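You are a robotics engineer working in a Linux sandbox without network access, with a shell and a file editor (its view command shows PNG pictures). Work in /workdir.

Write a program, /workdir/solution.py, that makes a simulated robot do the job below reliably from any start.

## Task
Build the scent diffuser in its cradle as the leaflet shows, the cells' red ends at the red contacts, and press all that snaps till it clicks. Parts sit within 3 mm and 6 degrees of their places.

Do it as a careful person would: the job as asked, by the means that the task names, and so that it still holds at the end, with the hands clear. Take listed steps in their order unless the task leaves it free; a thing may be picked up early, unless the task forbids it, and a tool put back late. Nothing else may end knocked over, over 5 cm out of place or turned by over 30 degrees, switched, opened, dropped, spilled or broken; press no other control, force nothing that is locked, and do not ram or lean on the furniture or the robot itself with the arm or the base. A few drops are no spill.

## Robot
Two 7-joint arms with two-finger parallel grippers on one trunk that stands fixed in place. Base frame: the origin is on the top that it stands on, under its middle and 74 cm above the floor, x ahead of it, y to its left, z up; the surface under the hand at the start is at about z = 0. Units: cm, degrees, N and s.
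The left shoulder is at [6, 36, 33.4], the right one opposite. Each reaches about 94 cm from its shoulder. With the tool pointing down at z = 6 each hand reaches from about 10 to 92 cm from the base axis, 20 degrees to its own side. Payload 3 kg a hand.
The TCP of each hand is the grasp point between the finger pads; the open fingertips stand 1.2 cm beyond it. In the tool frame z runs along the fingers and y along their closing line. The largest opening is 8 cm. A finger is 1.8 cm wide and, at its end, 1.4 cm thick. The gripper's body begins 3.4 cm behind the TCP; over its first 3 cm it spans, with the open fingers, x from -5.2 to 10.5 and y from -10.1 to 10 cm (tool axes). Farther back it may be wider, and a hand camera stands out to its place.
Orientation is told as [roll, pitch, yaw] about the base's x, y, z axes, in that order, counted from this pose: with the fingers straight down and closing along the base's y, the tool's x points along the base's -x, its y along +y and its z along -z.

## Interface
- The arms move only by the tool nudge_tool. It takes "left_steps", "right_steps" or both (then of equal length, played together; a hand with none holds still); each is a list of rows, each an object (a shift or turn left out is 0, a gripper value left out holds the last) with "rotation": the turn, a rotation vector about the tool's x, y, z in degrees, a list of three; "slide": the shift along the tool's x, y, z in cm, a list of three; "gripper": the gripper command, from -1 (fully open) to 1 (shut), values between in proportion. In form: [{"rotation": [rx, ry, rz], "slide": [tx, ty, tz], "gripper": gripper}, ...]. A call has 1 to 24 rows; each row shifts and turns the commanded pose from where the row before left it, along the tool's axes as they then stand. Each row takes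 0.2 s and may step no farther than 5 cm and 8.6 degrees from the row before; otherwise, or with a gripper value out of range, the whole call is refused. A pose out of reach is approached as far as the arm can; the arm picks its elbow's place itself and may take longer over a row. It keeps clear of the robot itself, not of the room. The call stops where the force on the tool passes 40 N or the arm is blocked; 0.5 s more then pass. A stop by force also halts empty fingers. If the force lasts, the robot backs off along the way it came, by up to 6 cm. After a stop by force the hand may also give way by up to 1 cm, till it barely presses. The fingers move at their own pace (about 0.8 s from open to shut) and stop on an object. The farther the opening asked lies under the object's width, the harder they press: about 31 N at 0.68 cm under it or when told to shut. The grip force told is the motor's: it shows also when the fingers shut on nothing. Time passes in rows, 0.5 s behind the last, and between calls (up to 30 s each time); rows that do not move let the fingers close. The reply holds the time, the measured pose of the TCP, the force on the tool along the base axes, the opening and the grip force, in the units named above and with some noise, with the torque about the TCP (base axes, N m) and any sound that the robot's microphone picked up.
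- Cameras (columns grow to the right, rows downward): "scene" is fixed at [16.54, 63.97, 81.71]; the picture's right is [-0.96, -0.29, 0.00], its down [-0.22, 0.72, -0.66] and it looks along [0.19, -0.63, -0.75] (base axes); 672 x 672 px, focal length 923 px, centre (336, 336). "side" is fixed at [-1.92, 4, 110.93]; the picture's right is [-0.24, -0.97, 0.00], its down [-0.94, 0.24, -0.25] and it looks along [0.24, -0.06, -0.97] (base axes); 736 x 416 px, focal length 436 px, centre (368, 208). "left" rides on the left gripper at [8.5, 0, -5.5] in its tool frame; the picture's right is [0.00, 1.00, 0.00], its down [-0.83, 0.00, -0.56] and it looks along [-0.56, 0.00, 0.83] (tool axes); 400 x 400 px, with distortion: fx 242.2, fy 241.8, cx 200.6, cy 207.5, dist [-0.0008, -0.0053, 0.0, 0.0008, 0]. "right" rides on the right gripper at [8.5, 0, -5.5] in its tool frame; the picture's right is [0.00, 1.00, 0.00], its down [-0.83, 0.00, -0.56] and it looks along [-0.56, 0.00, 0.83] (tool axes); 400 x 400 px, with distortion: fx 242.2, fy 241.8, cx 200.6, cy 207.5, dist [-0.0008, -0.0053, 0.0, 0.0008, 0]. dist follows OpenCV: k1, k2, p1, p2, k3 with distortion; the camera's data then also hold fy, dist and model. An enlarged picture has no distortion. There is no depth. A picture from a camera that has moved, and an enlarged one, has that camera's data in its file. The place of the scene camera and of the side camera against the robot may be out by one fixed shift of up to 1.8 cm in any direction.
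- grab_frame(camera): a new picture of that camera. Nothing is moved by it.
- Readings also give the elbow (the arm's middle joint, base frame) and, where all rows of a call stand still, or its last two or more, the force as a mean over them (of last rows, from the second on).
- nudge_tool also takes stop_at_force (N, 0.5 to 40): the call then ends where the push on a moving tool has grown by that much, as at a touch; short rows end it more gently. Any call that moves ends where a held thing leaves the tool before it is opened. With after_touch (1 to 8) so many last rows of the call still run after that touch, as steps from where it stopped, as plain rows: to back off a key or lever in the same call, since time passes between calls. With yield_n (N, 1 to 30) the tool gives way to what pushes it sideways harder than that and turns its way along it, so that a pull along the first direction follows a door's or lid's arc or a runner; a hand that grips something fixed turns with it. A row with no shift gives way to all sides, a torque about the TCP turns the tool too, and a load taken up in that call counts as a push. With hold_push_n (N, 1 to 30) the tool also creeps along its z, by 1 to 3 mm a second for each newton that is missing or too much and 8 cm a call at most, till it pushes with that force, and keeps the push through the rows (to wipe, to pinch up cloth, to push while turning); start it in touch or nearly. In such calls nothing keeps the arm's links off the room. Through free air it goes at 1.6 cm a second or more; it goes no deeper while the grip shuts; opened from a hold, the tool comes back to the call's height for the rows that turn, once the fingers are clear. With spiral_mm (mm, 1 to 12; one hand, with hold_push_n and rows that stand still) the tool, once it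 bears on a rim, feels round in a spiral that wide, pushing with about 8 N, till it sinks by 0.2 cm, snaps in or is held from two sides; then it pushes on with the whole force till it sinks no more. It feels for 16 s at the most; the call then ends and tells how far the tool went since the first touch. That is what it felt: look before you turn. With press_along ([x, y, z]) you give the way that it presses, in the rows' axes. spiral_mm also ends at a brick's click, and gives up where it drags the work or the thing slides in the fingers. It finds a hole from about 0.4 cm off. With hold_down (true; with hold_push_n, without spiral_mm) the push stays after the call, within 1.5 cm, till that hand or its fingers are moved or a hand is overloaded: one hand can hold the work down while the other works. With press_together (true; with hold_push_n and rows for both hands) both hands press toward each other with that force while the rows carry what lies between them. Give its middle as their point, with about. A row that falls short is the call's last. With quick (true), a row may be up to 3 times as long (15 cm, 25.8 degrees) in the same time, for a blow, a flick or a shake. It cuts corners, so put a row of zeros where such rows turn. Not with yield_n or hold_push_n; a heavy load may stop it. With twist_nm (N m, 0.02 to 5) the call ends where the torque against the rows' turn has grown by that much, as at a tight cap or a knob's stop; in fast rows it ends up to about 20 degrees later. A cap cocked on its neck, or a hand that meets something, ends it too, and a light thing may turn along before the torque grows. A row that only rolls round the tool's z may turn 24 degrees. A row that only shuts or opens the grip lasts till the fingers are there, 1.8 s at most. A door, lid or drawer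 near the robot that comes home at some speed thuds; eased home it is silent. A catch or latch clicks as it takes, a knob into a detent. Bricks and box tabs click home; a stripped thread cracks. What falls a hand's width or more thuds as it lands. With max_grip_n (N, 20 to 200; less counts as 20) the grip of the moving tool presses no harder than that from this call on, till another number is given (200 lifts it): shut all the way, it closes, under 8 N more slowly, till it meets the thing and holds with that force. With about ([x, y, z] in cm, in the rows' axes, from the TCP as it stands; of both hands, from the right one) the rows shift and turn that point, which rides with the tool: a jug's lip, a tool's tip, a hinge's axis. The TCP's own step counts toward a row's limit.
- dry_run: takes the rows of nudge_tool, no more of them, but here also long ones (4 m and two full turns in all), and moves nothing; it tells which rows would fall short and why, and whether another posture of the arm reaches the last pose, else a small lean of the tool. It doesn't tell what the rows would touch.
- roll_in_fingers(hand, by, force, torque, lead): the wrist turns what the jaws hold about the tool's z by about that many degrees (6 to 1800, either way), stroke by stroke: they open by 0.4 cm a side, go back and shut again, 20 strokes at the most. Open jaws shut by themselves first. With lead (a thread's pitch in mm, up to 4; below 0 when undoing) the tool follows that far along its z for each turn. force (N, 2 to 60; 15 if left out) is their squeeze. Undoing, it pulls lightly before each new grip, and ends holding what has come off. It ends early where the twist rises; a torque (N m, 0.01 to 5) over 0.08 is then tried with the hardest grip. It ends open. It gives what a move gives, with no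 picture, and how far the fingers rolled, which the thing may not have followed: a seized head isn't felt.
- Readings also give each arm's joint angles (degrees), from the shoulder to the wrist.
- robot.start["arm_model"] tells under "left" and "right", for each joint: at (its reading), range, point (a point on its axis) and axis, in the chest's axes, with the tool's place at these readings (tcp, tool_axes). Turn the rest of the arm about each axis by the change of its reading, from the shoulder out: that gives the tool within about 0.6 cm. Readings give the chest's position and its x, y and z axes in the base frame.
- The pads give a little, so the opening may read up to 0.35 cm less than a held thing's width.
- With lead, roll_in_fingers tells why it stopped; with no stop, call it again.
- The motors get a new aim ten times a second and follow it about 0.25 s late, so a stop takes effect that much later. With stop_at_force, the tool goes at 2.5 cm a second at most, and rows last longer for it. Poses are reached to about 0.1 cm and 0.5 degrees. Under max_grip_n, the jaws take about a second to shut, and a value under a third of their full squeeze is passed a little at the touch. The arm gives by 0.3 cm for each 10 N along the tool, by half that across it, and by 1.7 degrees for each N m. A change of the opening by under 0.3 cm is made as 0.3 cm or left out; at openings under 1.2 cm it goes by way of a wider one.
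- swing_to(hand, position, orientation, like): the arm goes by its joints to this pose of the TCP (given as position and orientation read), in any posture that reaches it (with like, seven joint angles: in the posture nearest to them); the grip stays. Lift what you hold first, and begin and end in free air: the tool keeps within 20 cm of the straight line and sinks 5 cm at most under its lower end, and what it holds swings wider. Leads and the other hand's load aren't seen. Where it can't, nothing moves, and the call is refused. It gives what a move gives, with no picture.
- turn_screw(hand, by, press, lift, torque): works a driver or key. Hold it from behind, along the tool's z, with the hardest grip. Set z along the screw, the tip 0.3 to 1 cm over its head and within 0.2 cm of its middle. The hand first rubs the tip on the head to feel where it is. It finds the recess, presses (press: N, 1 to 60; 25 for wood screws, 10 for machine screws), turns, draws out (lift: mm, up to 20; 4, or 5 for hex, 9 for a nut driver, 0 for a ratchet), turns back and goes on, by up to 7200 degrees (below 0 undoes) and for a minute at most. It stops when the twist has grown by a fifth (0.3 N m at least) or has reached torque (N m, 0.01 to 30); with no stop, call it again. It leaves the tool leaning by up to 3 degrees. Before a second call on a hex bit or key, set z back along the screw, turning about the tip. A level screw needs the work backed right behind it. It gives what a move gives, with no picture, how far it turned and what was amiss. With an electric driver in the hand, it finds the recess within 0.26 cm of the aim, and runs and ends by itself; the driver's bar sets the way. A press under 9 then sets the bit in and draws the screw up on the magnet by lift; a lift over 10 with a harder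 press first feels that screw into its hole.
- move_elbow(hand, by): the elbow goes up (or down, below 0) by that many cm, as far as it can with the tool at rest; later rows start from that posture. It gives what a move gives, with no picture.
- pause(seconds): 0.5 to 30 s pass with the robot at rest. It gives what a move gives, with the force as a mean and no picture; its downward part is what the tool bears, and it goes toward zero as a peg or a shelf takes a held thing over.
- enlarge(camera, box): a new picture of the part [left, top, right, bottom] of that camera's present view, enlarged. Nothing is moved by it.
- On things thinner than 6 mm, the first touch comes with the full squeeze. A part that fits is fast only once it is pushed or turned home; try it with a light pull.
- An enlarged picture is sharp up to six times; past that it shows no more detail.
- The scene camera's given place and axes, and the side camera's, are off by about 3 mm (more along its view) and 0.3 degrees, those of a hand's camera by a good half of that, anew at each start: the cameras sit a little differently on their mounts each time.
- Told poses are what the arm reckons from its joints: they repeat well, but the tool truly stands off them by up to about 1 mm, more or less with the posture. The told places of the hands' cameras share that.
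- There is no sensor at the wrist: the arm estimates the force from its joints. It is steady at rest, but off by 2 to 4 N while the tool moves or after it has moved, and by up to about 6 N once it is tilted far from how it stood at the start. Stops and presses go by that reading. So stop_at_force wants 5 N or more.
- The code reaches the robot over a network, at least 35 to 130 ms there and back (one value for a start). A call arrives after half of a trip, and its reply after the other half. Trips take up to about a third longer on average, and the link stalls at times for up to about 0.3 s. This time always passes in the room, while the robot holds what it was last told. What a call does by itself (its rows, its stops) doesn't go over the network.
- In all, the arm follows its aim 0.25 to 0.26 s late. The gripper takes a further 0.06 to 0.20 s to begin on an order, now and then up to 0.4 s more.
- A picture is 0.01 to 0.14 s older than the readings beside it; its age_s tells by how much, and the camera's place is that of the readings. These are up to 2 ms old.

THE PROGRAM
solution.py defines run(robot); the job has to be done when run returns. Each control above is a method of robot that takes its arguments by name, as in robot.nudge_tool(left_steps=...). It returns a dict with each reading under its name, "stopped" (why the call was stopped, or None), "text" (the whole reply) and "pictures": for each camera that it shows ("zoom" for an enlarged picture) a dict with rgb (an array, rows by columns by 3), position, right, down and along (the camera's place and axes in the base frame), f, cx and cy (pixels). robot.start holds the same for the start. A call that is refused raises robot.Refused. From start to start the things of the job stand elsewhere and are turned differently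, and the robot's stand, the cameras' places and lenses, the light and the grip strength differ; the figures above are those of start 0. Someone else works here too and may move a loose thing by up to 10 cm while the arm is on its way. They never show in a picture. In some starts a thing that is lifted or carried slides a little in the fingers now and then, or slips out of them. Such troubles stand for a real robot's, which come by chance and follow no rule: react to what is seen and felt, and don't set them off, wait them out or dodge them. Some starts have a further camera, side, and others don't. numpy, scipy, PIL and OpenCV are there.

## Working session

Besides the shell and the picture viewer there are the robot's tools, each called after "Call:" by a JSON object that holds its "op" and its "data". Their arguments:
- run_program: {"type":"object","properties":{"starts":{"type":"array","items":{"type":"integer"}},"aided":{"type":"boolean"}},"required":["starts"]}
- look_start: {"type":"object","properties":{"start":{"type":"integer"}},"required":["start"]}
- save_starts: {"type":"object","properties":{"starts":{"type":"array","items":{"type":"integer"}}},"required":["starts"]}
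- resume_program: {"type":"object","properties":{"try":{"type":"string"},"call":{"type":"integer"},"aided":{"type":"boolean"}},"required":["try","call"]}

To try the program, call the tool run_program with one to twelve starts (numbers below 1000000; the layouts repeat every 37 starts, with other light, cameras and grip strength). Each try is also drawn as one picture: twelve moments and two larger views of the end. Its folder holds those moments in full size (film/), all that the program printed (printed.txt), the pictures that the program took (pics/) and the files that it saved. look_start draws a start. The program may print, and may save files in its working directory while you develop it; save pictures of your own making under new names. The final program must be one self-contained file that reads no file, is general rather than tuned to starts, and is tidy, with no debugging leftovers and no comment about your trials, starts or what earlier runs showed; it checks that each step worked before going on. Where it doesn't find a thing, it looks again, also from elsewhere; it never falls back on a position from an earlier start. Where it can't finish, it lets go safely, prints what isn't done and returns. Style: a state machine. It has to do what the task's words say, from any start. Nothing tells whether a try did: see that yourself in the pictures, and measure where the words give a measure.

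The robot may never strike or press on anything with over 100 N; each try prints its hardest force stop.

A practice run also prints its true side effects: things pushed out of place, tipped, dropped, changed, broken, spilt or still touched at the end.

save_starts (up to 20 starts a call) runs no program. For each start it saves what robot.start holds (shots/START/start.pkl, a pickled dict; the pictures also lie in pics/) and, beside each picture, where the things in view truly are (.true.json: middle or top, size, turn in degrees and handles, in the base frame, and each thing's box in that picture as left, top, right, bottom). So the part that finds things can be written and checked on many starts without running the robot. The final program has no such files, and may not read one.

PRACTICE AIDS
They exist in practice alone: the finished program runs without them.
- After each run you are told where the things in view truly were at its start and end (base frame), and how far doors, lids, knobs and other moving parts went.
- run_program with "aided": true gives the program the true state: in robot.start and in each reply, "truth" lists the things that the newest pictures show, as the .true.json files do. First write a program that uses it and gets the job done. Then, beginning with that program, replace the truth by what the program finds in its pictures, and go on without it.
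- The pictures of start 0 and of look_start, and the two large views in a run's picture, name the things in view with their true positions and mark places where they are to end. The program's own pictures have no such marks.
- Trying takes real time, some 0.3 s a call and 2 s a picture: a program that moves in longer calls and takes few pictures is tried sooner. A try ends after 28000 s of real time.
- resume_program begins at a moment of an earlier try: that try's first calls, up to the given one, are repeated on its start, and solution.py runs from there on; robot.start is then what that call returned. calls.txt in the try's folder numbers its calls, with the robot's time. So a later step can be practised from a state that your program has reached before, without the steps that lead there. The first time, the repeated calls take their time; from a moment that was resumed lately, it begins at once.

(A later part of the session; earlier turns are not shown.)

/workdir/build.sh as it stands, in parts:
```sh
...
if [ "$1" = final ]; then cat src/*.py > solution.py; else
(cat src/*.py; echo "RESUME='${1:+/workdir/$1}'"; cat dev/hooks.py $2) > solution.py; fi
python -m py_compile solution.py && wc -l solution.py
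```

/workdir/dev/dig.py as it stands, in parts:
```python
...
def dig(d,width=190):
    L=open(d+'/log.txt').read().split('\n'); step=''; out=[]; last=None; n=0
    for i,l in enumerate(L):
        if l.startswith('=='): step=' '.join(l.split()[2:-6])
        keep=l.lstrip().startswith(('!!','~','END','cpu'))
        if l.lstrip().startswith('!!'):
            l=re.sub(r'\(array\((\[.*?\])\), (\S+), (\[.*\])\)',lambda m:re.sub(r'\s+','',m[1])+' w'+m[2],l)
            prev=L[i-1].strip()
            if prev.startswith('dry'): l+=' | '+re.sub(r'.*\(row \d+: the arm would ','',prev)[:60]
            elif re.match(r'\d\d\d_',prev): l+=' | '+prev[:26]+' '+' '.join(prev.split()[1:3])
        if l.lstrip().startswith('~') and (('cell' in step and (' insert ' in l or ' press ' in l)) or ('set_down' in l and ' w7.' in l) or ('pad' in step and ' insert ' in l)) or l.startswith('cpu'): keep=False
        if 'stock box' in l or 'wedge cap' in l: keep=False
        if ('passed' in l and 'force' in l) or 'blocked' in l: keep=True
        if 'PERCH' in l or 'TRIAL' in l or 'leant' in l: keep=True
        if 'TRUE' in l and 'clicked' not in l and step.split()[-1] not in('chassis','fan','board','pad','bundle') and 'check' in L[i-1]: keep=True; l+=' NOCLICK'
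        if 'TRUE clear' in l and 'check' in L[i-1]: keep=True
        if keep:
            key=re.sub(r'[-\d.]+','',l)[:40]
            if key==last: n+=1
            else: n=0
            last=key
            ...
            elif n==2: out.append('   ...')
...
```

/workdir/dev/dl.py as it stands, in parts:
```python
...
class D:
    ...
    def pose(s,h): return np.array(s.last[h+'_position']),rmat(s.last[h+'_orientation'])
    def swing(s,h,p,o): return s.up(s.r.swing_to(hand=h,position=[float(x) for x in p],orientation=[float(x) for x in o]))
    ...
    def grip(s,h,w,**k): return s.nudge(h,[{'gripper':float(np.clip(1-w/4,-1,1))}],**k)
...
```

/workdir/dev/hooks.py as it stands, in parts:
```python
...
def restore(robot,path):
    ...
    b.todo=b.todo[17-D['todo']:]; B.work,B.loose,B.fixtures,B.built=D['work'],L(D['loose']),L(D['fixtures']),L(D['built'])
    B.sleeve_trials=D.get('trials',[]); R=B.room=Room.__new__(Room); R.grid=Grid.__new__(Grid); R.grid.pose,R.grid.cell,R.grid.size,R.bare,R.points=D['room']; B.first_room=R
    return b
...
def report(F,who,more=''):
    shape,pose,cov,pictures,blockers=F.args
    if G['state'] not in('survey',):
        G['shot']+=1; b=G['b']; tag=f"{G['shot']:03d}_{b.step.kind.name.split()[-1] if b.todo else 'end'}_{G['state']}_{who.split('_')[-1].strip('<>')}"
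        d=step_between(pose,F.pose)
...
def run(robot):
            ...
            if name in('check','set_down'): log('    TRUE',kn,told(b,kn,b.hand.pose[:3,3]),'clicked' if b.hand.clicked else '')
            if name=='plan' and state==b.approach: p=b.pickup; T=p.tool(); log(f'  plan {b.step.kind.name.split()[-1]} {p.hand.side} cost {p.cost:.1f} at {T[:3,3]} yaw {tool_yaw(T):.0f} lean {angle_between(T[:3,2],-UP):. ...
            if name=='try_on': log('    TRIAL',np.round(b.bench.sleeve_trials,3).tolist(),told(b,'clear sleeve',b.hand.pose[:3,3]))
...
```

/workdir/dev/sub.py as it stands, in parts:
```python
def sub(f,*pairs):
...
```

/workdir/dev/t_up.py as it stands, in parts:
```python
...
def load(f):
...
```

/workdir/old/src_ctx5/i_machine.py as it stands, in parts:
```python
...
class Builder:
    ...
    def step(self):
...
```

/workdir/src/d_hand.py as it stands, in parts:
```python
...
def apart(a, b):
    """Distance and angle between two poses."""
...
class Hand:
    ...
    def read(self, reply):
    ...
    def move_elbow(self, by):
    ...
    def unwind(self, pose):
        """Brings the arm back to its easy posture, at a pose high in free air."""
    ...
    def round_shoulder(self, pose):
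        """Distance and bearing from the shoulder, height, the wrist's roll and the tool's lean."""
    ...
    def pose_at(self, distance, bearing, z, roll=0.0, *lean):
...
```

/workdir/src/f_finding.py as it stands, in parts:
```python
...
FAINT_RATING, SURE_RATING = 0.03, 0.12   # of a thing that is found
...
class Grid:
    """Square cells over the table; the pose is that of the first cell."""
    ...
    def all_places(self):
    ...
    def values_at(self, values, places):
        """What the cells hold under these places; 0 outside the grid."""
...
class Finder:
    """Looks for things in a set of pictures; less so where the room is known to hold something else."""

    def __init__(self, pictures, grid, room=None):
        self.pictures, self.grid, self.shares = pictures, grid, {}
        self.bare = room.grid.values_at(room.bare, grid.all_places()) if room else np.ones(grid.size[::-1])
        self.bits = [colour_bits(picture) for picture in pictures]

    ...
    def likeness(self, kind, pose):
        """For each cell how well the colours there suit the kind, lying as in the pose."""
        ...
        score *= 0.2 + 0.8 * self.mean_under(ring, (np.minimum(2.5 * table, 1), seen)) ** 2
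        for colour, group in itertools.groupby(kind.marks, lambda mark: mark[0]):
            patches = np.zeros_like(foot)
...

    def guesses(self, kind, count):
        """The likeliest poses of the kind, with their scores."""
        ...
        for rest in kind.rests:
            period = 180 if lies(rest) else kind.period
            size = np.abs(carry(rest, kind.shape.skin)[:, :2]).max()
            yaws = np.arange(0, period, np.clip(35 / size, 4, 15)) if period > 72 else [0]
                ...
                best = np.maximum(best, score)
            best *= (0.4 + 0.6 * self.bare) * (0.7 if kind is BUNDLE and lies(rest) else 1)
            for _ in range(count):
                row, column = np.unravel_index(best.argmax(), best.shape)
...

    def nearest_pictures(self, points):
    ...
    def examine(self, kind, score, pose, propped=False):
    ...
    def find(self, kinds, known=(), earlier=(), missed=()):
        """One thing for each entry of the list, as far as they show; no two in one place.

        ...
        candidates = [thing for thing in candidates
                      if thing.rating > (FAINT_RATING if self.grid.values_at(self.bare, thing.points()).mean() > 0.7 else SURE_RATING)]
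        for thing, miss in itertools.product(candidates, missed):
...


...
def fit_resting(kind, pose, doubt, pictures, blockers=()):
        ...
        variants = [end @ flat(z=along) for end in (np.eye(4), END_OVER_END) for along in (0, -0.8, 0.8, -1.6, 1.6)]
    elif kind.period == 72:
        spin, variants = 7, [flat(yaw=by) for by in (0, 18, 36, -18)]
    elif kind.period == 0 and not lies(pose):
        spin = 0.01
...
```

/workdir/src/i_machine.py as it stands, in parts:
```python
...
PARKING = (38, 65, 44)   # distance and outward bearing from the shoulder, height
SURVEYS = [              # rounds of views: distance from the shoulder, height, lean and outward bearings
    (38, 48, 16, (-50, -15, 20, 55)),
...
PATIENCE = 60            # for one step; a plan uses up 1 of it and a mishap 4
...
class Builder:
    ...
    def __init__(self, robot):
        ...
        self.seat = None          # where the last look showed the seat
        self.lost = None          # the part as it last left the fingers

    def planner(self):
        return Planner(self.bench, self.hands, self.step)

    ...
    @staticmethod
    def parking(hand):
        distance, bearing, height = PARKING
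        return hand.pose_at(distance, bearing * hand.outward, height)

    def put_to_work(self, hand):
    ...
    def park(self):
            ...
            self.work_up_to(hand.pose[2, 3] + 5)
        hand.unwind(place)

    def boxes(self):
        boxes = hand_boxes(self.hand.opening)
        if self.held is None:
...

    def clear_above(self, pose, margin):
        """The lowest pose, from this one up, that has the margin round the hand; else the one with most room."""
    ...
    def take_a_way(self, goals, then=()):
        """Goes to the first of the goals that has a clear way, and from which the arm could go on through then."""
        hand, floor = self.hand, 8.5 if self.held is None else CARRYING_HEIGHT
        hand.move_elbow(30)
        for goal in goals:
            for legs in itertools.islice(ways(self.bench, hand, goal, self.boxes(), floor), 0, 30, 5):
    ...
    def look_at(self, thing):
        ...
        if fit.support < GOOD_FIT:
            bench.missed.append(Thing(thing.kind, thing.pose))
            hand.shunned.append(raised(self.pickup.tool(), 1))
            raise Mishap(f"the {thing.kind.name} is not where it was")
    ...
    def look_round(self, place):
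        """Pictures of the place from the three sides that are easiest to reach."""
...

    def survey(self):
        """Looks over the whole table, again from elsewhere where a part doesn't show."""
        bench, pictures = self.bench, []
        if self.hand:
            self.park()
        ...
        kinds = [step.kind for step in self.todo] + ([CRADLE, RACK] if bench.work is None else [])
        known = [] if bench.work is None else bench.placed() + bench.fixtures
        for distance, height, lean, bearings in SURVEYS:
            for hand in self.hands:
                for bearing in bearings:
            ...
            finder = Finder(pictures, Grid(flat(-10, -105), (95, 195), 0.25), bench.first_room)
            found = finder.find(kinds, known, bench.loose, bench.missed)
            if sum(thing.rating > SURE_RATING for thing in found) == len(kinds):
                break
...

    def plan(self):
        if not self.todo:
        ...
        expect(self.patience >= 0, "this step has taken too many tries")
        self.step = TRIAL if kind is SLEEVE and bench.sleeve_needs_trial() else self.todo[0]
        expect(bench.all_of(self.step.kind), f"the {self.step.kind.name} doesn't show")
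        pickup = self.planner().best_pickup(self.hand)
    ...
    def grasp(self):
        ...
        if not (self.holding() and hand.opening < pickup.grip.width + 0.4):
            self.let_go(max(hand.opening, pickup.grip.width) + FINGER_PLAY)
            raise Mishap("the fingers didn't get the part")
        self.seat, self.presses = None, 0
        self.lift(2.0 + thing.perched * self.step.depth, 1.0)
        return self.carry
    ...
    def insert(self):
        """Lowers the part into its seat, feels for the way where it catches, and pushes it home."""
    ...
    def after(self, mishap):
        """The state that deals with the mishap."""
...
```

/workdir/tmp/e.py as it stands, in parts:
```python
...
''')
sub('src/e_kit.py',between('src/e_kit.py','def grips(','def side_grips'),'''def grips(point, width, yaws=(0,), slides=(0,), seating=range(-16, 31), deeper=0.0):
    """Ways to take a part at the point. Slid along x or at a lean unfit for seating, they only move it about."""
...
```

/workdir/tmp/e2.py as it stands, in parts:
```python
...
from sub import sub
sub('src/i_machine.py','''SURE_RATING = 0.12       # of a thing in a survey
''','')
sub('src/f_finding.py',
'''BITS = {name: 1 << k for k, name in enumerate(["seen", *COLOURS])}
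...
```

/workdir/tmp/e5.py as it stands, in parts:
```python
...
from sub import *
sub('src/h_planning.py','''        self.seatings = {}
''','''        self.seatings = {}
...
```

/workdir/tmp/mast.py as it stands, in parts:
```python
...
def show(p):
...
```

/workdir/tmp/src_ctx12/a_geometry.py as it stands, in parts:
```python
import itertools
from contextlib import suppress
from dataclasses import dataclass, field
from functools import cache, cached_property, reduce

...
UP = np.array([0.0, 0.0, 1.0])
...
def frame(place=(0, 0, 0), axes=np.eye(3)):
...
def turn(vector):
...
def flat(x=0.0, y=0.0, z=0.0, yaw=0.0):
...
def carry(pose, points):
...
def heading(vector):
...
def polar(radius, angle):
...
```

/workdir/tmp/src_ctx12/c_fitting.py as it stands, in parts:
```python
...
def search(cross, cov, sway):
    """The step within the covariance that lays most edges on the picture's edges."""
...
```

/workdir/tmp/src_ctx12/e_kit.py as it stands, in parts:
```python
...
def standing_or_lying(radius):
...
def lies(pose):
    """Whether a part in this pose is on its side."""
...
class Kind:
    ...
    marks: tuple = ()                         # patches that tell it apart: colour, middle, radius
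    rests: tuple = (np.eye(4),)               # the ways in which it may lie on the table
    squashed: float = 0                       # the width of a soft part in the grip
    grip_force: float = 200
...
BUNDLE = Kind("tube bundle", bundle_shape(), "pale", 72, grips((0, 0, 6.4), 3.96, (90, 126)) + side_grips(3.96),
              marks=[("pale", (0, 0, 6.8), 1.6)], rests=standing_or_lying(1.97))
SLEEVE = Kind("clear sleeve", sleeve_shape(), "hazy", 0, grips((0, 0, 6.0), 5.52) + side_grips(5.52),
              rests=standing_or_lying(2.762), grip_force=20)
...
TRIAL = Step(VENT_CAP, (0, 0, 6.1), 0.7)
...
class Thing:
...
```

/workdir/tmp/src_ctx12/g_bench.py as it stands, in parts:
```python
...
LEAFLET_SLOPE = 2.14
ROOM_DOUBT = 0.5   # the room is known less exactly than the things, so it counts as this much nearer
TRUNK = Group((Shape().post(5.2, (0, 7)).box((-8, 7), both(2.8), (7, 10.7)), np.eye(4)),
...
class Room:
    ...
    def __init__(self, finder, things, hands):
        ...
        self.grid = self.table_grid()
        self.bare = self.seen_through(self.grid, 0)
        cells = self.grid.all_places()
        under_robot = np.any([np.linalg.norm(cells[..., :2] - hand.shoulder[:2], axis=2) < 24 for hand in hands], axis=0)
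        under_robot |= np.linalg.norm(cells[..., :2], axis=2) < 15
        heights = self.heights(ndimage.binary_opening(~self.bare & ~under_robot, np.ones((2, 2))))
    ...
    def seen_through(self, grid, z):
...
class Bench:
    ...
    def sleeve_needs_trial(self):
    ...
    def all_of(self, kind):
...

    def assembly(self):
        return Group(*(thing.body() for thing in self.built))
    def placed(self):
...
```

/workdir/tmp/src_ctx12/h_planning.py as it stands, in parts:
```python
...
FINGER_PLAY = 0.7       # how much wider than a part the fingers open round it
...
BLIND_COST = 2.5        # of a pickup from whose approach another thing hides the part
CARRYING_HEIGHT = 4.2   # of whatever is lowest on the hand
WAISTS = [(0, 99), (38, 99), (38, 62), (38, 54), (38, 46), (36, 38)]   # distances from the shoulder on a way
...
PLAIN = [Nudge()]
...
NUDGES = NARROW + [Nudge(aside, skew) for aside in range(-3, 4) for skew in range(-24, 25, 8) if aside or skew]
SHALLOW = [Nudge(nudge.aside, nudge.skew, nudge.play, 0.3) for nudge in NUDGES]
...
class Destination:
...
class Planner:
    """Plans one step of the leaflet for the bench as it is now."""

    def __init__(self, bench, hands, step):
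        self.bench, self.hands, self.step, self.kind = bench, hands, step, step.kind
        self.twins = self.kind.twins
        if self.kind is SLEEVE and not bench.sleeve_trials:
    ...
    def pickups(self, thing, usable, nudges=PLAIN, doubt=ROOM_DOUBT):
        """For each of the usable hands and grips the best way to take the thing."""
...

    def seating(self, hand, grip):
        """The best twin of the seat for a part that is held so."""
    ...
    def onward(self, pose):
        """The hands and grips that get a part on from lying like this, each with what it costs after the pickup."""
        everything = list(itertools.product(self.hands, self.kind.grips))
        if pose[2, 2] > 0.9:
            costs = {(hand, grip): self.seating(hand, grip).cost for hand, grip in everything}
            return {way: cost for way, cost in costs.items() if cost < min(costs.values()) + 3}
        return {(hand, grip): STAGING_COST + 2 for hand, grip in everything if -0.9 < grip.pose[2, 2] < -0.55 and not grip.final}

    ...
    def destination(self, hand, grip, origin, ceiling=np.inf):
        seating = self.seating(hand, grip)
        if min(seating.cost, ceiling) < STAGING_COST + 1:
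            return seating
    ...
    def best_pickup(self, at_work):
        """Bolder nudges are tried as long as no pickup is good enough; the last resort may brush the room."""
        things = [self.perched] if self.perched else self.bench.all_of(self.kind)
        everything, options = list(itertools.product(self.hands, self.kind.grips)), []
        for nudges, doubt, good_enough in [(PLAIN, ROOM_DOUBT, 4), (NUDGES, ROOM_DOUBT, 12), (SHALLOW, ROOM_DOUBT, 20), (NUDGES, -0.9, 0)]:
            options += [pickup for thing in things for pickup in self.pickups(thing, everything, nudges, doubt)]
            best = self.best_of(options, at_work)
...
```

```bash
cd /workdir && sed -n 5,32p runs/046_start135/log.txt | cut -c1-230; grep -h "slid" runs/04[0-6]*/log.txt | grep -v "insert\|press" | grep -v "w0.0\| w7\.\| w8\." | cut -c1-170 | tail -40
```

```text
  plan chassis right cost 3.4 at [16.36 23.92  1.65] yaw 9 lean 38 final False call 51
    003_chassis_approach_at s0.59 n1273 p2 d[-0.08 -0.15 -0.02 -0.   -0.01 -0.14]
  !! grasp: the fingers didn't get round the part call 65 t 86 (array([16.48, 23.85,  5.94]), 7.99, [41.5, 49.9, 34.7, 98.9, 8.1, 56.9, 55.4])
  plan chassis right cost 3.2 at [16.28 23.76  1.61] yaw -187 lean 27 final False call 65
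    004_chassis_approach_at s0.54 n1403 p4 d[-0.11  0.    0.04 -0.14  0.18 -0.02]
     ~ moved #85 grasp chassis [11.3 23.   1.6] y-171.0 t0 -> [10.8 23.6  1.6] y-180.0 t2
    005_chassis_carry_held s0.22 n515 p4 d[-0.11 -0.01 -0.03 -0.09  0.15 -0.48] #0 of [0.22 0.23 0.2  0.16]
  carry cost 7.4 stage [ 49.  -40.5   0. ] [27.0, 57.4, 49.6, 109.1, -24.0, 38.7, -89.8]
     ~ slid #94 t116.5 (held 4.9s) set_down [-4.47  0.87  3.16] -> [-1.74  0.8   6.23] [11.8 23.4  8.4] y-179.0 t43 w5.44 tcp[16.25 23.71 13.15]
     ~ moved #95 set_down clear sleeve [43.6 -4.1  2.8] y-41.0 t90 -> [ 54.5 -12.5   2.8] y143.0 t90
     ~ slid #97 t125.2 (held 13.6s) set_down [-1.74  0.8   6.23] -> [-4.06  0.69  3.66] [ 48.3 -40.9   2.9] y146.0 t9 w5.4 tcp[ 52.82 -43.71   4.32]
    006_chassis_set_down_held s0.24 n562 p4 d[ 0.03 -0.03  0.04  0.06  0.62 -1.15] #0 of [0.24 0.21 0.22 0.13]
     # 102  row 15 (right hand): touch  F[-2.1  1.4  2. ] w5.4
     ~ slid #102 t129.9 (held 18.3s) set_down [-4.06  0.69  3.66] -> [-4.34  0.69  3.  ] [ 48.4 -41.    1.7] y146.0 t4 w5.4 tcp[ 52.89 -43.78   2.4 ]
    TRUE chassis [45.01 18.96  1.  ] y-124 t0 
  found 17/17 in 44s hatch(40,39)0.57 retainer(21,-1)0.46 cap(54,-6)0.46 retainer(23,12)0.44 cap(31,19)0.43 cap(38,-14)0.40 cover(15,-10)0.37 cell(40,19)0.35 cell(41,10)0.33 fan(30,31)0.32 bundle(41,-22)0.31 knob(42,24)0.29 pad(57
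  plan chassis right cost 0.1 at [ 49.09 -41.1    1.47] yaw -35 lean 0 final True call 152
    007_chassis_approach_at s0.55 n1485 p4 d[-0.17 -0.13 -0.01  0.04 -0.02  0.38]
    008_chassis_carry_held s0.54 n1176 p4 d[ 0.04 -0.04  0.01 -0.09 -0.1   0.01]
  carry cost 0.1 seat [13.3, 31.7, 33.9, 128.7, -36.8, 29.7, -14.0]
    009_chassis_align_held s0.55 n1184 p4 d[ 0.08 -0.    0.04  0.2   0.15  0.03]
    010_chassis_align_work s0.69 n372 p5 d[ 0.01 -0.1  -0.06 -0.02 -0.01 -0.09]
    011_chassis_align_held s0.56 n1191 p4 d[ 0.01 -0.02 -0.03 -0.02  0.02  0.01]
    012_chassis_check_seat s0.56 n1466 p4 d[-0.02  0.02  0.02 -0.02  0.03  0.03]
    TRUE chassis [-0.05 -0.04  1.6 ] y0 t0 
== step 1 fan call 209 t 243 real 566
  plan fan right cost 1.0 at [30.31 31.41  1.4 ] yaw 13 lean 0 final True call 209
    013_fan_approach_at s0.67 n298 p4 d[ 0.08 -0.13 -0.14 -0.13 -0.03 -0.38]
     ~ slid #1102 t1069.2 (held 10.8s) align [ 0.05 -0.01 -0.08] -> [-0.44 -0.35  2.72] [ 29.5 -11.4   6.2] y-21.0 t0 w6.72 tcp[ 28.95 -11.56   8.92]
     ~ slid #1648 t1645.1 (held 11.2s) align [0.06 0.04 2.57] -> [  2.42 -15.01  17.53] [13.8 -7.4  2.8] y71.0 t90 w6.76 tcp[ 28.45 -11.58  20.3 ]
     ~ slid #496 t530.3 (held 11.1s) align [ 0.22 -0.03  1.01] -> [0.5  0.56 3.9 ] [ 28.7 -40.3   3.6] y-100.0 t20 w2.57 tcp[ 28.16 -40.22   7.53]
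     ~ slid #383 t375.3 (held 12.7s) align [-0.43  0.09  1.1 ] -> [-1.76  0.39  4.39] [ 30.7 -10.4   3.5] y-84.0 t9 w2.58 tcp[ 30.32 -10.37   8.23]
     ~ slid #841 t846.1 (held 11.3s) align [-0.17 -0.03  1.2 ] -> [-2.55  7.64  8.42] [22.4  1.5  0.8] y-103.0 t169 w5.22 tcp[28.97  5.85  9.39]
     ~ slid #844 t849.8 (held 15.0s) recover [-2.55  7.64  8.42] -> [-2.52  7.37  8.73] [22.6  1.7  0.5] y-103.0 t180 w5.94 tcp[28.97  5.85  9.39]
     ~ slid #990 t1003.3 (held 10.7s) align [-0.1   0.01  0.01] -> [-0.67 -0.26  3.07] [29.5  8.6  6.2] y-18.0 t0 w6.72 tcp[29.24  7.93  9.27]
     ~ slid #1176 t1249.3 (held 9.5s) align [-0.04  0.05  2.98] -> [14.71 -3.2  13.74] [38.4 22.   2.8] y68.0 t77 w5.16 tcp[28.95 10.17 16.44]
     ~ slid #1179 t1253.0 (held 13.2s) recover [14.71 -3.2  13.74] -> [21.81 -4.54 14.58] [43.1 27.5  2. ] y-137.0 t90 w5.88 tcp[28.95 10.17 16.43]
     ~ slid #81 t97.8 (held 6.2s) set_down [ 5.05 -0.08 -0.29] -> [ 5.18 -0.08  0.17] [50.4 42.1  5.4] y-100.0 t4 w5.74 tcp[49.59 36.98  5.59]
     ~ slid #580 t523.3 (held 14.3s) align [ 0.22 -0.05  0.76] -> [ 1.95 -0.18  6.57] [24.9 -0.4  4.6] y-92.0 t7 w6.99 tcp[25.07 -0.5  11.45]
     ~ slid #805 t808.8 (held 9.0s) align [ 0.08 -0.05  1.23] -> [ 0.73 -0.8   3.54] [25.   4.1  5.2] y93.0 t0 w2.42 tcp[24.1   4.82  8.72]
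     ~ slid #1177 t1273.2 (held 8.4s) align [0.02 0.01 0.68] -> [-0.01 -0.22  3.63] [23.4 -2.   5.2] y-177.0 t32 w2.58 tcp[23.66 -2.04  8.83]
     ~ slid #1424 t1555.5 (held 7.6s) align [-0.06  0.04  0.73] -> [-0.6  -2.85  3.97] [24.6  1.8  5.4] y-21.0 t163 w3.01 tcp[25.42 -1.    9.37]
     ~ slid #1741 t1958.8 (held 233.6s) give_up [-0.03 -0.04  0.71] -> [ 0.01 -0.92  0.56] [ 40.4 -11.3   0.8] y-66.0 t180 w3.82 tcp[ 39.89 -10.53   1.36]
     ~ slid #140 t147.5 (held 6.3s) carry [0.01 0.04 0.78] -> [ 0.05 -0.01  1.35] [24.6  3.5  5.7] y-90.0 t1 w3.88 tcp[24.6   3.46  7.05]
  !! align: the part has slid in the fingers call 144 t 148 (array([24.6 ,  3.46,  7.05]), 3.88, [33.4, 8.9, 22.8, 159.7, -16.7, 12.2, -17.4])
     ~ slid #526 t569.7 (held 3.7s) carry [ 0.04 -0.04  0.63] -> [0.19 0.6  5.01] [ 16.9 -10.5   1.7] y144.0 t0 w5.8 tcp[17.08 -9.9   6.71]
     ~ slid #527 t570.4 (held 4.4s) carry [0.19 0.6  5.01] -> [0.02 0.98 5.15] [ 16.9 -10.5   1.7] y144.0 t0 w1.7 tcp[17.4  -9.66  6.85]
     ~ slid #811 t906.3 (held 10.7s) align [ 0.01 -0.01  0.8 ] -> [2.04 8.54 8.61] [12.5  7.9  0.6] y15.0 t0 w2.6 tcp[21.32  8.02  9.17]
     ~ slid #1059 t1202.7 (held 8.4s) align [-0.04 -0.03  0.83] -> [ 6.03 -3.7   8.57] [31.6 12.8  1. ] y70.0 t90 w3.0 tcp[25.93  8.97  9.76]
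     ~ slid #1062 t1206.5 (held 12.2s) recover [ 6.03 -3.7   8.57] -> [ 6.14 -3.9   8.67] [31.7 13.   0.9] y69.0 t88 w3.7 tcp[25.93  8.97  9.76]
     ~ slid #841 t802.3 (held 11.3s) align [ 0.11 -0.01  0.88] -> [ 0.57 -0.54  3.71] [29.2 15.1  5.1] y-136.0 t85 w2.61 tcp[28.67 15.    8.85]
     ~ slid #203 t198.2 (held 7.3s) align [-0.1  -0.    0.85] -> [-2.3  -1.01  4.  ] [ 30.8 -10.2   3.6] y-45.0 t180 w2.39 tcp[ 31.13 -12.82   7.51]
     ~ slid #178 t191.0 (held 3.7s) carry [-0.12  0.01  0.68] -> [4.23 1.92 5.47] [46.7 23.7  0.5] y96.0 t0 w0.53 tcp[45.87 19.12  5.96]
     ~ slid #533 t531.1 (held 9.3s) align [0.13 0.01 0.85] -> [ 0.86 -0.01  4.37] [30.7  9.7  3.5] y-86.0 t19 w2.58 tcp[30.77  8.83  7.87]
     ~ slid #1045 t1130.3 (held 8.0s) align [ 0.04 -0.02  1.21] -> [-0.32  0.1   3.51] [27.8  9.4  5.2] y-90.0 t0 w2.41 tcp[27.91  9.14  8.71]
     ~ slid #1250 t1372.2 (held 9.8s) align [-0.06 -0.03  0.86] -> [-0.3  -2.97  3.92] [31.9  2.6  5.1] y23.0 t86 w2.6 tcp[28.97  3.12  9.03]
     ~ slid #1072 t1000.7 (held 6.6s) set_down [ 1.39 -0.    1.68] -> [8.1  0.25 5.95] [ 45.8 -18.1   3.4] y-68.0 t180 w3.13 tcp[ 45.63 -13.39  12.28]
  !! try_on: the part has slid in the fingers call 1327 t 1264 (array([45.32, -8.42, 11.15]), 5.35, [20.3, 24.7, 19.7, 119.6, -22.2, 67.1, -10.1])
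     ~ slid #94 t116.5 (held 4.9s) set_down [-4.47  0.87  3.16] -> [-1.74  0.8   6.23] [11.8 23.4  8.4] y-179.0 t43 w5.44 tcp[16.25 23.71 13.15]
     ~ slid #97 t125.2 (held 13.6s) set_down [-1.74  0.8   6.23] -> [-4.06  0.69  3.66] [ 48.3 -40.9   2.9] y146.0 t9 w5.4 tcp[ 52.82 -43.71   4.32]
     ~ slid #102 t129.9 (held 18.3s) set_down [-4.06  0.69  3.66] -> [-4.34  0.69  3.  ] [ 48.4 -41.    1.7] y146.0 t4 w5.4 tcp[ 52.89 -43.78   2.4 ]
     ~ slid #81 t101.6 (held 7.4s) carry [-0.31 -0.05  0.27] -> [-0.3  -0.02  0.51] [ 39.3 -35.7  12.4] y-90.0 t1 w5.69 tcp[ 39.32 -35.27  12.81]
     ~ slid #882 t954.6 (held 9.6s) align [-0.06  0.01  1.16] -> [-0.08  0.06  1.74] [ 29.6 -30.3   5.1] y91.0 t3 w1.08 tcp[ 29.55 -30.22   6.84]
  !! align: the part has slid in the fingers call 888 t 956 (array([ 29.59, -30.21,   6.82]), 1.08, [57.1, 48.2, 16.0, 88.2, -16.6, 46.0, -10.2])
     ~ slid #955 t1027.7 (held 9.2s) carry [-0.71 -0.05  0.99] -> [-0.73  0.02  1.22] [ 28.3 -37.    7.8] y48.0 t1 w1.27 tcp[ 28.27 -37.01   9.22]
     ~ slid #1381 t1515.3 (held 19.9s) align [-1.25 -0.05  3.04] -> [-1.25 -0.09  3.29] [ 29.6 -41.6  11.3] y54.0 t179 w3.96 tcp[ 29.66 -41.5   14.82]
     ~ slid #141 t144.8 (held 5.5s) carry [0.05 0.02 0.72] -> [0.1  0.01 1.3 ] [24.6 -1.5  5.7] y90.0 t1 w3.89 tcp[24.61 -1.41  7.  ]
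     ~ slid #914 t890.9 (held 8.1s) carry [-0.35 -0.09  0.9 ] -> [-0.3   0.1   1.08] [23.3 -1.2  8. ] y-140.0 t1 w1.77 tcp[23.21 -1.24  9.12]
```

```bash
cd /workdir && python tmp/mont.py 2 560 runs/046_start135/f004*.jpg runs/046_start135/f005*.jpg; sed -n '/def chassis_shape/,/def fan_shape/p' src/b_shapes.py; python - <<'EOF'
import re
L=open('/workdir/runs/046_start135/calls.txt').read().split('\n')
print('\n'.join(l[:200] for l in L[60:67]+L[78:87]))
EOF
```

```text
def chassis_shape():
    shape = Shape().box(both(8.8), both(2.9), (0, 0.8)).box(both(8.493), both(2.597), (0.8, 0.92), posts=False)
    shape.box(both(8.37), both(2.475), (0.92, 1.1), foot=False, posts=False)
    for a in SIDES:
        for b in SIDES:
            shape.post(0.373, (1.1, 1.4), (TURRET_X + a * 1.6, b * 1.6)).post(0.373, (1.1, 1.9), (a * 1.6, b * 1.7))
        shape.post(0.167, (1.4, 3.0), (TURRET_X + a * 1.6, a * 1.6), 0.1).post(0.167, (1.9, 2.6), (a * 1.6, 1.7), 0.1)
        for x in (-8.283, -2.917):
            shape.box((x - 0.105, x + 0.105), (a * 0.5, a * 1.7), (1.1, 2.615))
        for x in (-7.0, -4.2):
            clip = (x - 0.29, x + 0.29)
            shape.box(clip, (a * 0.335, a * 1.865), (1.1, 1.49), posts=False)
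            shape.box(clip, (a * 0.06, a * 0.335), (1.1, 2.23), foot=False).box(clip, (a * 1.865, a * 2.135), (1.1, 2.23))
    return shape


def fan_shape():
61 82.3 s nudge_tool
62 83.1 s nudge_tool
63 84.1 s nudge_tool
64 85.1 s nudge_tool
65 86.0 s nudge_tool
66 87.7 s move_elbow
67 87.8 s dry_run
79 100.9 s nudge_tool
80 104.3 s nudge_tool
81 105.0 s nudge_tool
82 105.8 s nudge_tool
83 106.6 s nudge_tool
84 107.4 s nudge_tool
85 109.1 s nudge_tool
86 110.1 s pause
87 111.6 s nudge_tool
```

View /workdir/tmp/m.png

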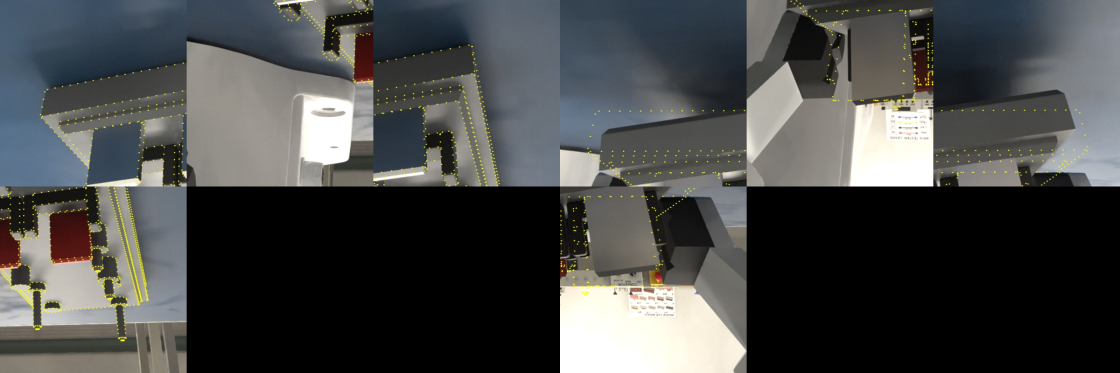

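```bash
cd /workdir/dev && cat > t_135.py <<'EOF'
from t_up import *
P=load('/workdir/runs/046_start135/survey4.pkl')
F=Finder(P,Grid(flat(-10,-105),(95,195),.25))
for yaw in range(0,180,15):
    T=flat(54.3,-12.4,0,yaw)@SLEEVE.rests[1]; f=fit_resting(SLEEVE,T,.3,F.nearest_pictures(carry(T,SLEEVE.shape.skin)))
    L=F.likeness(SLEEVE,flat(yaw=yaw)@SLEEVE.rests[1])
    print(yaw,round(f.support,2),carry(f.pose,(0,0,3.4)).round(1),round(heading(f.pose[:3,2])),F.grid.values_at(L,np.array([[54.3,-12.4,0]])).round(2))
EOF
python t_135.py; ls ../runs/*/survey*.pkl | wc -l; cat t_find2.py | head -40; cat ../src/a_geometry.py | sed -n '/^LYING/p;/^def spread/,/^$/p'
```

```text
0 0.22 [ 54.3 -12.1   2.8] -2 [0.41]
15 0.22 [ 55.  -12.4   2.8] 9 [0.44]
30 0.23 [ 54.5 -12.3   2.8] 35 [0.46]
45 0.44 [ 54.4 -12.3   2.7] 53 [0.48]
60 0.44 [ 54.4 -12.4   2.7] 53 [0.54]
75 0.29 [ 54.6 -12.4   2.7] 65 [0.53]
90 0.21 [ 54.8 -12.4   2.8] 87 [0.57]
105 0.2 [ 54.3 -12.3   2.8] 102 [0.51]
120 0.19 [ 54.3 -12.4   2.8] 119 [0.45]
135 0.2 [ 54.7 -12.3   2.8] 134 [0.42]
150 0.19 [ 54.7 -12.9   2.8] 153 [0.43]
165 0.22 [ 54.8 -12.7   2.8] 166 [0.44]
551
from t_find import *
from multiprocessing import Pool
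cv2.setNumThreads(1)
with Pool(2) as P: R=P.map(test,[int(a) for a in sys.argv[1:]] or STARTS)
rows=[r.split('\n') for r in R]
print([r[0] for r in rows])
import re
for i in range(1,len(rows[0])):
    print(rows[0][i][:10],end=' ')
    for r in rows:
        a,b=r[i].split('others'); own=re.findall(r'\[(\d\.\d\d)',a); oth=max(b.split() or ['0.00'])
        e=max(map(float,re.findall(r' e(\d+\.\d\d)',a) or [0])); an=max(map(abs,map(float,re.findall(r' a(-?\d+)',a) or [0])))
        print(f"{min(own or ['----'])[1:]}/{oth[1:]}{'!%.1f'%e if e>.4 else ''}{'@%d'%an if an>4 else ''}".ljust(12),end='')
    print()
def spread(shifts, turns, axes=np.eye(3)):
    """Covariance of a pose, from its standard deviations along and about the given axes."""
    root = np.kron(np.eye(2), axes) * np.r_[shifts, turns]
    return root @ root.T
```

```bash
cd /workdir/dev && grep -n "LYING =" ../src/*.py; cat t_ly4.py | head -30; cat > t_lb.py <<'EOF'
from t_up import *
for f in sorted(glob.glob('/workdir/runs/*/found*.pkl')):
    for n,p in pickle.load(open(f,'rb')):
        if n=='tube bundle' and lies(p): print(f.split('/')[-2][0:],f.split('/')[-1][5:-4],carry(p,(0,0,3.4)).round(0)[:2],end='; ')
EOF
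python t_lb.py; grep -l "bundle.* t90\|bundle.* t89" ../runs/*/log.txt
```

```text
../src/b_shapes.py:8:LYING = turn((0, 90, 0))
from t_up import *
def un(z): return Picture({**z,'rgb':cv2.imdecode(z['rgb'],1)},z['pose'],(hand_shape(z['opening']),z['tool']))
for r in ('036','037'):
    pose,cov,fp,sup,pics,bl,built=pickle.load(open(f'/workdir/runs/{r}_start77/f001_bundle_approach_at.pkl','rb')); pics=[un(z) for z in pics]
    for d in (.25,.7): G=fit_resting(BUNDLE,pose,d,pics,[pics[0].hand]); print(round(G.support,2),carry(G.pose,(0,0,3.4)),G.pose[:3,2])
for f in ['033_start77/survey1','033_start77/survey2','033_start77/survey3','036_start77/survey','037_start77/survey']:
    P=load(f'/workdir/runs/{f}.pkl'); F=Finder(P,Grid(flat(-10,-105),(95,195),.25)); import time; t0=time.time()
    for s,p in F.guesses(BUNDLE,4):
        if np.linalg.norm(p[:2,3]-(34,-86))<7: t=F.examine(BUNDLE,s,p); print(f,round(s,2),round(t.rating,2),carry(t.pose,(0,0,3.4)),t.pose[:3,2],round(time.time()-t0,1))
036_start77 0 [ 34. -87.]; 036_start77 12 [  -6. -101.]; 036_start77 13 [74. 71.]; 036_start77 3 [74. 71.]; 037_start77 0 [ 34. -87.]; 038_start77 0 [ 34. -85.]; 038_start77 1 [ 32. -74.]; 039_start95 5 [ 40. -13.]; 043_start97 1 [ 30. -15.]; 043_start97 2 [ 46. -22.]; 045_start123 4 [43. 27.]; 045_start123 6 [43. 27.]; 045_start123 7 [47. 25.]; 046_start112 0 [37. 53.]; 046_start112 1 [37. 60.]; 046_start112 4 [37. 54.]; ../runs/033_start77/log.txt
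../runs/038_start77/log.txt
../runs/039_start95/log.txt
../runs/043_start97/log.txt
../runs/045_start123/log.txt
```

```bash
cd /workdir && cat > tmp/e3.py <<'EOF'
import sys; sys.path.insert(0,'dev')
from sub import sub
sub('src/e_kit.py',
'''    rests: tuple = (np.eye(4),)               # the ways in which it may lie on the table
''','''    side_marks: tuple = ()                    # the same when it lies on its side
    rests: tuple = (np.eye(4),)               # the ways in which it may lie on the table
''',
'''              marks=[("pale", (0, 0, 6.8), 1.6)], rests=standing_or_lying(1.97))''',
'''              marks=[("pale", (0, 0, 6.8), 1.6)], rests=standing_or_lying(1.97),
              side_marks=[("orange", (*polar(2.07, angle), 3.93), 0) for angle in range(144, 217, 9)])''')
sub('src/f_finding.py',
'''itertools.groupby(kind.marks, lambda mark: mark[0])''','''itertools.groupby(kind.side_marks if lies(pose) else kind.marks, lambda mark: mark[0])''',
'''            period = 180 if lies(rest) else kind.period
''','''            period = (360 if kind.side_marks else 180) if lies(rest) else kind.period
''',
'''            best *= (0.4 + 0.6 * self.bare) * (0.7 if kind is BUNDLE and lies(rest) else 1)
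''','''            best *= 0.4 + 0.6 * self.bare
''',
'''    elif kind.period == 72:
''','''    elif lies(pose):
        variants = [frame((0, 0, 3.4), turn((by, 0, 0))) @ flat(z=-3.4) for by in sorted(range(-80, 81, 20), key=abs)]
    elif kind.period == 72:
''',
'''    elif kind.period == 0 and not lies(pose):''','''    elif kind.period == 0:''')
EOF
python tmp/e3.py; ./build.sh; cd dev; cat > t_lb2.py <<'EOF'
from t_up import *
from multiprocessing import Pool
cv2.setNumThreads(1)
def one(a):
    f,c=a; P=load(f'/workdir/runs/{f}.pkl'); F=Finder(P,Grid(flat(-10,-105),(95,195),.25)); own=[];oth=[]
    for s,p in F.guesses(BUNDLE,4):
        t=F.examine(BUNDLE,s,p); m=carry(t.pose,(0,0,3.4))
        (own if np.linalg.norm(m[:2]-c)<2 else oth).append(f"{t.rating:.2f}={s:.2f}{'L' if lies(p) else 'S'}({m[0]:.0f},{m[1]:.0f})")
    return f"{f} own {sorted(own)[::-1][:3]} others {sorted(oth)[::-1][:3]}"
with Pool(2) as p:
    for r in p.imap(one,[('036_start77/survey',(34,-87)),('037_start77/survey',(34,-87)),('038_start77/survey1',(32,-74)),('039_start95/survey5',(40,-13)),('043_start97/survey1',(30,-15)),('043_start97/survey2',(46,-22)),('045_start123/survey4',(43,27.5)),('046_start112/survey',(29.8,-83.6)),('046_start112/survey1',(29.8,-83.6))]): print(r)
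EOF
OMP_NUM_THREADS=1 python t_lb2.py
```

```text
2314 solution.py
036_start77/survey own [] others ['0.08=0.46S(76,-103)', '0.08=0.44S(76,-103)', '0.08=0.42S(75,-98)']
037_start77/survey own [] others ['0.09=0.24L(35,-85)', '0.08=0.45S(76,-104)', '0.07=0.45S(76,-92)']
038_start77/survey1 own ['0.22=0.70L(32,-74)'] others ['0.08=0.43S(75,-100)', '0.07=0.48S(76,-92)', '0.07=0.44S(75,-94)']
039_start95/survey5 own ['0.20=0.47L(40,-13)'] others ['0.09=0.40S(55,79)', '0.09=0.25L(72,54)', '0.08=0.43S(46,5)']
043_start97/survey1 own ['0.31=0.65L(30,-16)'] others ['0.10=0.38S(7,-25)', '0.09=0.45S(29,-42)', '0.09=0.36S(7,26)']
043_start97/survey2 own ['0.30=0.59L(46,-22)'] others ['0.10=0.38S(29,-45)', '0.09=0.46S(29,-42)', '0.09=0.38S(7,25)']
045_start123/survey4 own ['0.22=0.47L(43,27)'] others ['0.10=0.40S(7,-25)', '0.09=0.28L(72,54)', '0.08=0.26L(72,47)']
046_start112/survey own ['0.16=0.48S(30,-84)', '0.16=0.48S(30,-83)', '0.04=0.20L(30,-84)'] others ['0.07=0.25L(70,-13)', '0.06=0.46S(75,-93)', '0.06=0.45S(76,-99)']
046_start112/survey1 own ['0.16=0.47S(30,-83)', '0.05=0.20L(30,-84)'] others ['0.13=0.47S(29,-82)', '0.07=0.48S(76,-101)', '0.07=0.45S(75,-102)']
```

```bash
cd /workdir && head -20 src/a_geometry.py && cat > tmp/e4.py <<'EOF'
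import sys; sys.path.insert(0,'dev')
from sub import sub
sub('src/a_geometry.py','from contextlib import suppress\n','from contextlib import suppress\nfrom copy import copy\n')
sub('src/f_finding.py',
'''    """Looks for things in a set of pictures; less so where the room is known to hold something else."""''',
'''    """Looks for things in a set of pictures; less so where the room is known to hold something large."""''',
'''        self.bare = room.grid.values_at(room.bare, grid.all_places()) if room else np.ones(grid.size[::-1])
''','''        self.open = room.grid.values_at(room.open, grid.all_places()) if room else np.ones(grid.size[::-1])
''','0.6 * self.bare','0.6 * self.open','values_at(self.bare, thing','values_at(self.open, thing')
sub('src/g_bench.py',
'''        self.bare = self.seen_through(self.grid, 0)
''','''        self.bare = self.seen_through(self.grid, 0)
        patches, _ = ndimage.label(~self.bare)
        self.open = self.bare | (np.bincount(patches.ravel())[patches] * self.grid.cell ** 2 < LARGEST_PATCH)
''',
'''ROOM_DOUBT = 0.5 ''','''LARGEST_PATCH = 100   # of the table that one part hides from all views
ROOM_DOUBT = 0.5 ''',
'''    def assembly(self):''','''    def after(self, steps):
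        """The bench as it will be when these steps are done."""
        later = copy(self)
        later.built = self.built + [Thing(step.kind, flat(*step.seat)) for step in steps]
        later.loose = [thing for thing in self.loose if all(thing.kind is not step.kind for step in steps)]
        return later

    def assembly(self):''')
sub('src/h_planning.py',
'''CARRYING_HEIGHT =''','''FAIR_COST = 12.0        # of a pickup that can be counted on
CARRYING_HEIGHT =''',
'''    """Plans one step of the leaflet for the bench as it is now."""

    def __init__(self, bench, hands, step):
        self.bench, self.hands, self.step, self.kind = bench, hands, step, step.kind
''','''    """Plans one step of the leaflet for the bench; for a thing that is taken early, only its move to a free place."""

    def __init__(self, bench, hands, step, early=None):
        self.bench, self.step, self.kind, self.early = bench, step, step.kind, early
        self.all_holds = list(itertools.product(hands, self.kind.grips))
''',
'''    def seating(self, hand, grip):''','''    def can_take(self, thing):
        return any(pickup.cost < FAIR_COST for nudges in (PLAIN, NUDGES, SHALLOW) for pickup in self.pickups(thing, self.all_holds, nudges))

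    def seating(self, hand, grip):''',
'''        everything = list(itertools.product(self.hands, self.kind.grips))
        if pose[2, 2] > 0.9:
            costs = {(hand, grip): self.seating(hand, grip).cost for hand, grip in everything}''','''        if pose[2, 2] > 0.9:
            costs = {(hand, grip): self.seating(hand, grip).cost for hand, grip in self.all_holds}''',
'for hand, grip in everything if -0.9','for hand, grip in self.all_holds if -0.9',
'''        seating = self.seating(hand, grip)
        if min(''','''        seating = Destination() if self.early else self.seating(hand, grip)
        if min(''',
'''        things = [self.perched] if self.perched else self.bench.all_of(self.kind)
        everything, options = list(itertools.product(self.hands, self.kind.grips)), []
''','''        things, options = [self.early or self.perched] if self.early or self.perched else self.bench.all_of(self.kind), []
''','self.pickups(thing, everything, nudges, doubt)','self.pickups(thing, self.all_holds, nudges, doubt)')
sub('src/i_machine.py',
'''SURVEYS = [ ''','''ALOFT = (35, -10, 70)    # the same for an idle arm, while the other works within ELBOW_ROOM of its shoulder
ELBOW_ROOM = 32.0
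SURVEYS = [ ''',
'''        self.lost = None          # the part as it last left the fingers
''','''        self.lost = None          # the part as it last left the fingers
        self.early = None         # a part that is moved before its turn
        self.astray = None        # a part that a close look did not find at its place
''',
'return Planner(self.bench, self.hands, self.step)','return Planner(self.bench, self.hands, self.step, self.early)',
'''    def parking(hand):
        distance, bearing, height = PARKING
        return hand.pose_at(distance, bearing * hand.outward, height)
''','''    def parking(hand, place=PARKING):
        distance, bearing, height = place
        return hand.pose_at(distance, bearing * hand.outward, height)

    def idle_hand(self):
        return next(hand for hand in self.hands if hand is not self.hand)
''',
'''        hand.unwind(place)

''','''        hand.unwind(place)
        self.idle_hand().unwind(self.parking(self.idle_hand()))

''',
'''        hand, floor = self.hand, 8.5 if self.held is None else CARRYING_HEIGHT
        hand.move_elbow(30)
''','''        hand, idle, floor = self.hand, self.idle_hand(), 8.5 if self.held is None else CARRYING_HEIGHT + self.swing()
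        if any(idle.round_shoulder(pose)[0] < ELBOW_ROOM for pose in then):
            idle.unwind(self.parking(idle, ALOFT))
        hand.move_elbow(30)
''',
'''    def clear_above(self, pose, margin):''','''    def swing(self):
        """How far the held part may swing down, if it is held by its end."""
        middle = carry(self.hand.pose @ self.held, self.step.kind.shape.skin).mean(0)
        return 4 * max(0, np.linalg.norm((middle - self.hand.pose[:3, 3])[:2]) - 2)

    def clear_above(self, pose, margin):''',
'''            bench.missed.append(Thing(thing.kind, thing.pose))
''','''            self.astray = thing
''',
'''    def survey(self):
        """Looks over the whole table, again from elsewhere where a part doesn't show."""
        bench, pictures = self.bench, []
''','''    def search(self):
        """Looks closely round the place where a part was expected, and then over the whole table."""
        bench, astray, self.astray = self.bench, self.astray, None
        finder = Finder(self.look_round(astray.pose[:3, 3] + 7 * UP), Grid(flat(*(astray.pose[:2, 3] - 15)), (30, 30), 0.25))
        others = [thing for thing in bench.placed() + bench.fixtures + bench.loose if thing is not astray]
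        near = [thing for thing in finder.find([astray.kind], others) if thing.rating > SURE_RATING]
        bench.missed += [] if near else [astray]
        return self.survey(near)

    def survey(self, seen=()):
        """Looks over the whole table for all that was not just seen, again from elsewhere where a part doesn't show."""
        bench, pictures = self.bench, []
''',
'''        known = [] if bench.work is None else bench.placed() + bench.fixtures
''','''        known = [] if bench.work is None else bench.placed() + bench.fixtures
        wanted = list((Counter(kinds) - Counter(thing.kind for thing in seen)).elements())
''',
'''            found = finder.find(kinds, known, bench.loose, bench.missed)
''','''            found = [*seen, *finder.find(wanted, [*known, *seen], bench.loose, bench.missed)]
''',
'''    def plan(self):''','''    def soon_shut_in(self):
        """A later step and its part, if the growing work would leave no way to take that; else none."""
        bench, kinds = self.bench, [step.kind for step in self.todo]
        if self.patience > PATIENCE / 2 and not any(thing.perched for thing in bench.loose):
            for thing in bench.loose:
                turn = kinds.index(thing.kind)
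                if turn and apart(thing.pose, bench.work)[0] < 25:
                    now, later = (Planner(bench.after(self.todo[:done]), self.hands, self.todo[turn]) for done in (0, turn))
                    if not later.can_take(thing) and now.can_take(thing):
                        return self.todo[turn], thing
        return None

    def plan(self):''',
'''        self.step = TRIAL if kind is SLEEVE and bench.sleeve_needs_trial() else self.todo[0]
''','''        self.step, self.early = self.soon_shut_in() or (TRIAL if kind is SLEEVE and bench.sleeve_needs_trial() else self.todo[0], None)
''',
'''+ FINGER_PLAY)
        return self.survey

''','''+ FINGER_PLAY)
        return self.search if self.astray else self.survey

''')
sub('src/a_geometry.py','from contextlib import','from collections import Counter\nfrom contextlib import')
sub('dev/hooks.py',"R.bare,R.points=D['room'];","R.bare,R.points=D['room']; R.open=R.bare;",
"G['state'] not in('survey',)","G['state'] not in('survey','search')",
"final {p.grip.final} call","final {p.grip.final}{\" EARLY\"*bool(b.early)} call")
sub('dev/dig.py',"if 'PERCH' in l or","if 'EARLY' in l or 'found 1/1' in l or 'found 0/1' in l or 'PERCH' in l or")
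EOF
python tmp/e4.py; ./build.sh; cat dev/t_plan.py
```

```text
import itertools
from contextlib import suppress
from dataclasses import dataclass, field
from functools import cache, cached_property, reduce

import cv2
import numpy as np
from scipy import ndimage
from scipy.spatial import ConvexHull
from scipy.spatial.transform import Rotation

# ----------------------------------------------------------------------------
# Poses: 4 x 4 matrices, lengths in cm, angles in degrees
# ----------------------------------------------------------------------------

UP = np.array([0.0, 0.0, 1.0])
POINTING_DOWN = np.diag([-1.0, 1.0, -1.0])


def frame(place=(0, 0, 0), axes=np.eye(3)):
2366 solution.py
from t_room import *
def sim(s,make=bench_of):
    b=make(s); at=None; out=[]; t0=time.time(); worst=0
    for main in LEAFLET:
        txt=''; odd=False
        for k in range(9):
            step=TRIAL if main.kind is SLEEVE and b.sleeve_needs_trial() else main
            p=Planner(b,HANDS,step).best_pickup(at)
            if p is None: txt+='NONE'; odd=True; b.loose.remove(b.all_of(main.kind)[0]); d=Destination(0,np.eye(4),True); break
            at=p.hand; b.loose.remove(p.thing); d=Planner(b,HANDS,step).destination(p.hand,p.grip,p.thing.pose[:3,3]); lean=angle_between(p.tool()[:3,2],-UP)
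            txt+=('T' if step is TRIAL else '')+f'{p.hand.side[0]}{p.cost:.0f}'+(f'/{lean:.0f}d' if lean>3 else '')+(f'n{p.nudge.aside},{p.nudge.skew},{p.nudge.lift}' if p.nudge.cost() else '')+(f'>{d.cost:.0f}' if d.seat else f'~,')
            odd|=p.cost>4 or p.nudge.cost()>0 or d.seat and d.cost>4
            if d.seat and step is TRIAL: b.loose.append(p.thing); b.note_trial(.11*len(b.sleeve_trials)); txt+=','; continue
            if d.seat: break
            b.loose.append(Thing(step.kind,d.pose))
        else: txt+='LOOP'; odd=True; d=Destination(0,np.eye(4),True); b.loose.remove(b.all_of(main.kind)[0])
        b.built.append(Thing(main.kind,flat(*main.seat)@d.pose))
        if odd or (main.kind is SLEEVE and k>5): out.append(main.kind.name.split()[-1][:4]+':'+txt)
    return f'{s} ({b.work[0,3]:.0f},{b.work[1,3]:.0f}) {time.time()-t0:.0f}s '+' '.join(out)
if __name__=='__main__':
    from multiprocessing import Pool
    cv2.setNumThreads(1)
    with Pool(2) as P: print('\n'.join(P.map(sim,[int(a) for a in sys.argv[1:]] or STARTS,1)))
```

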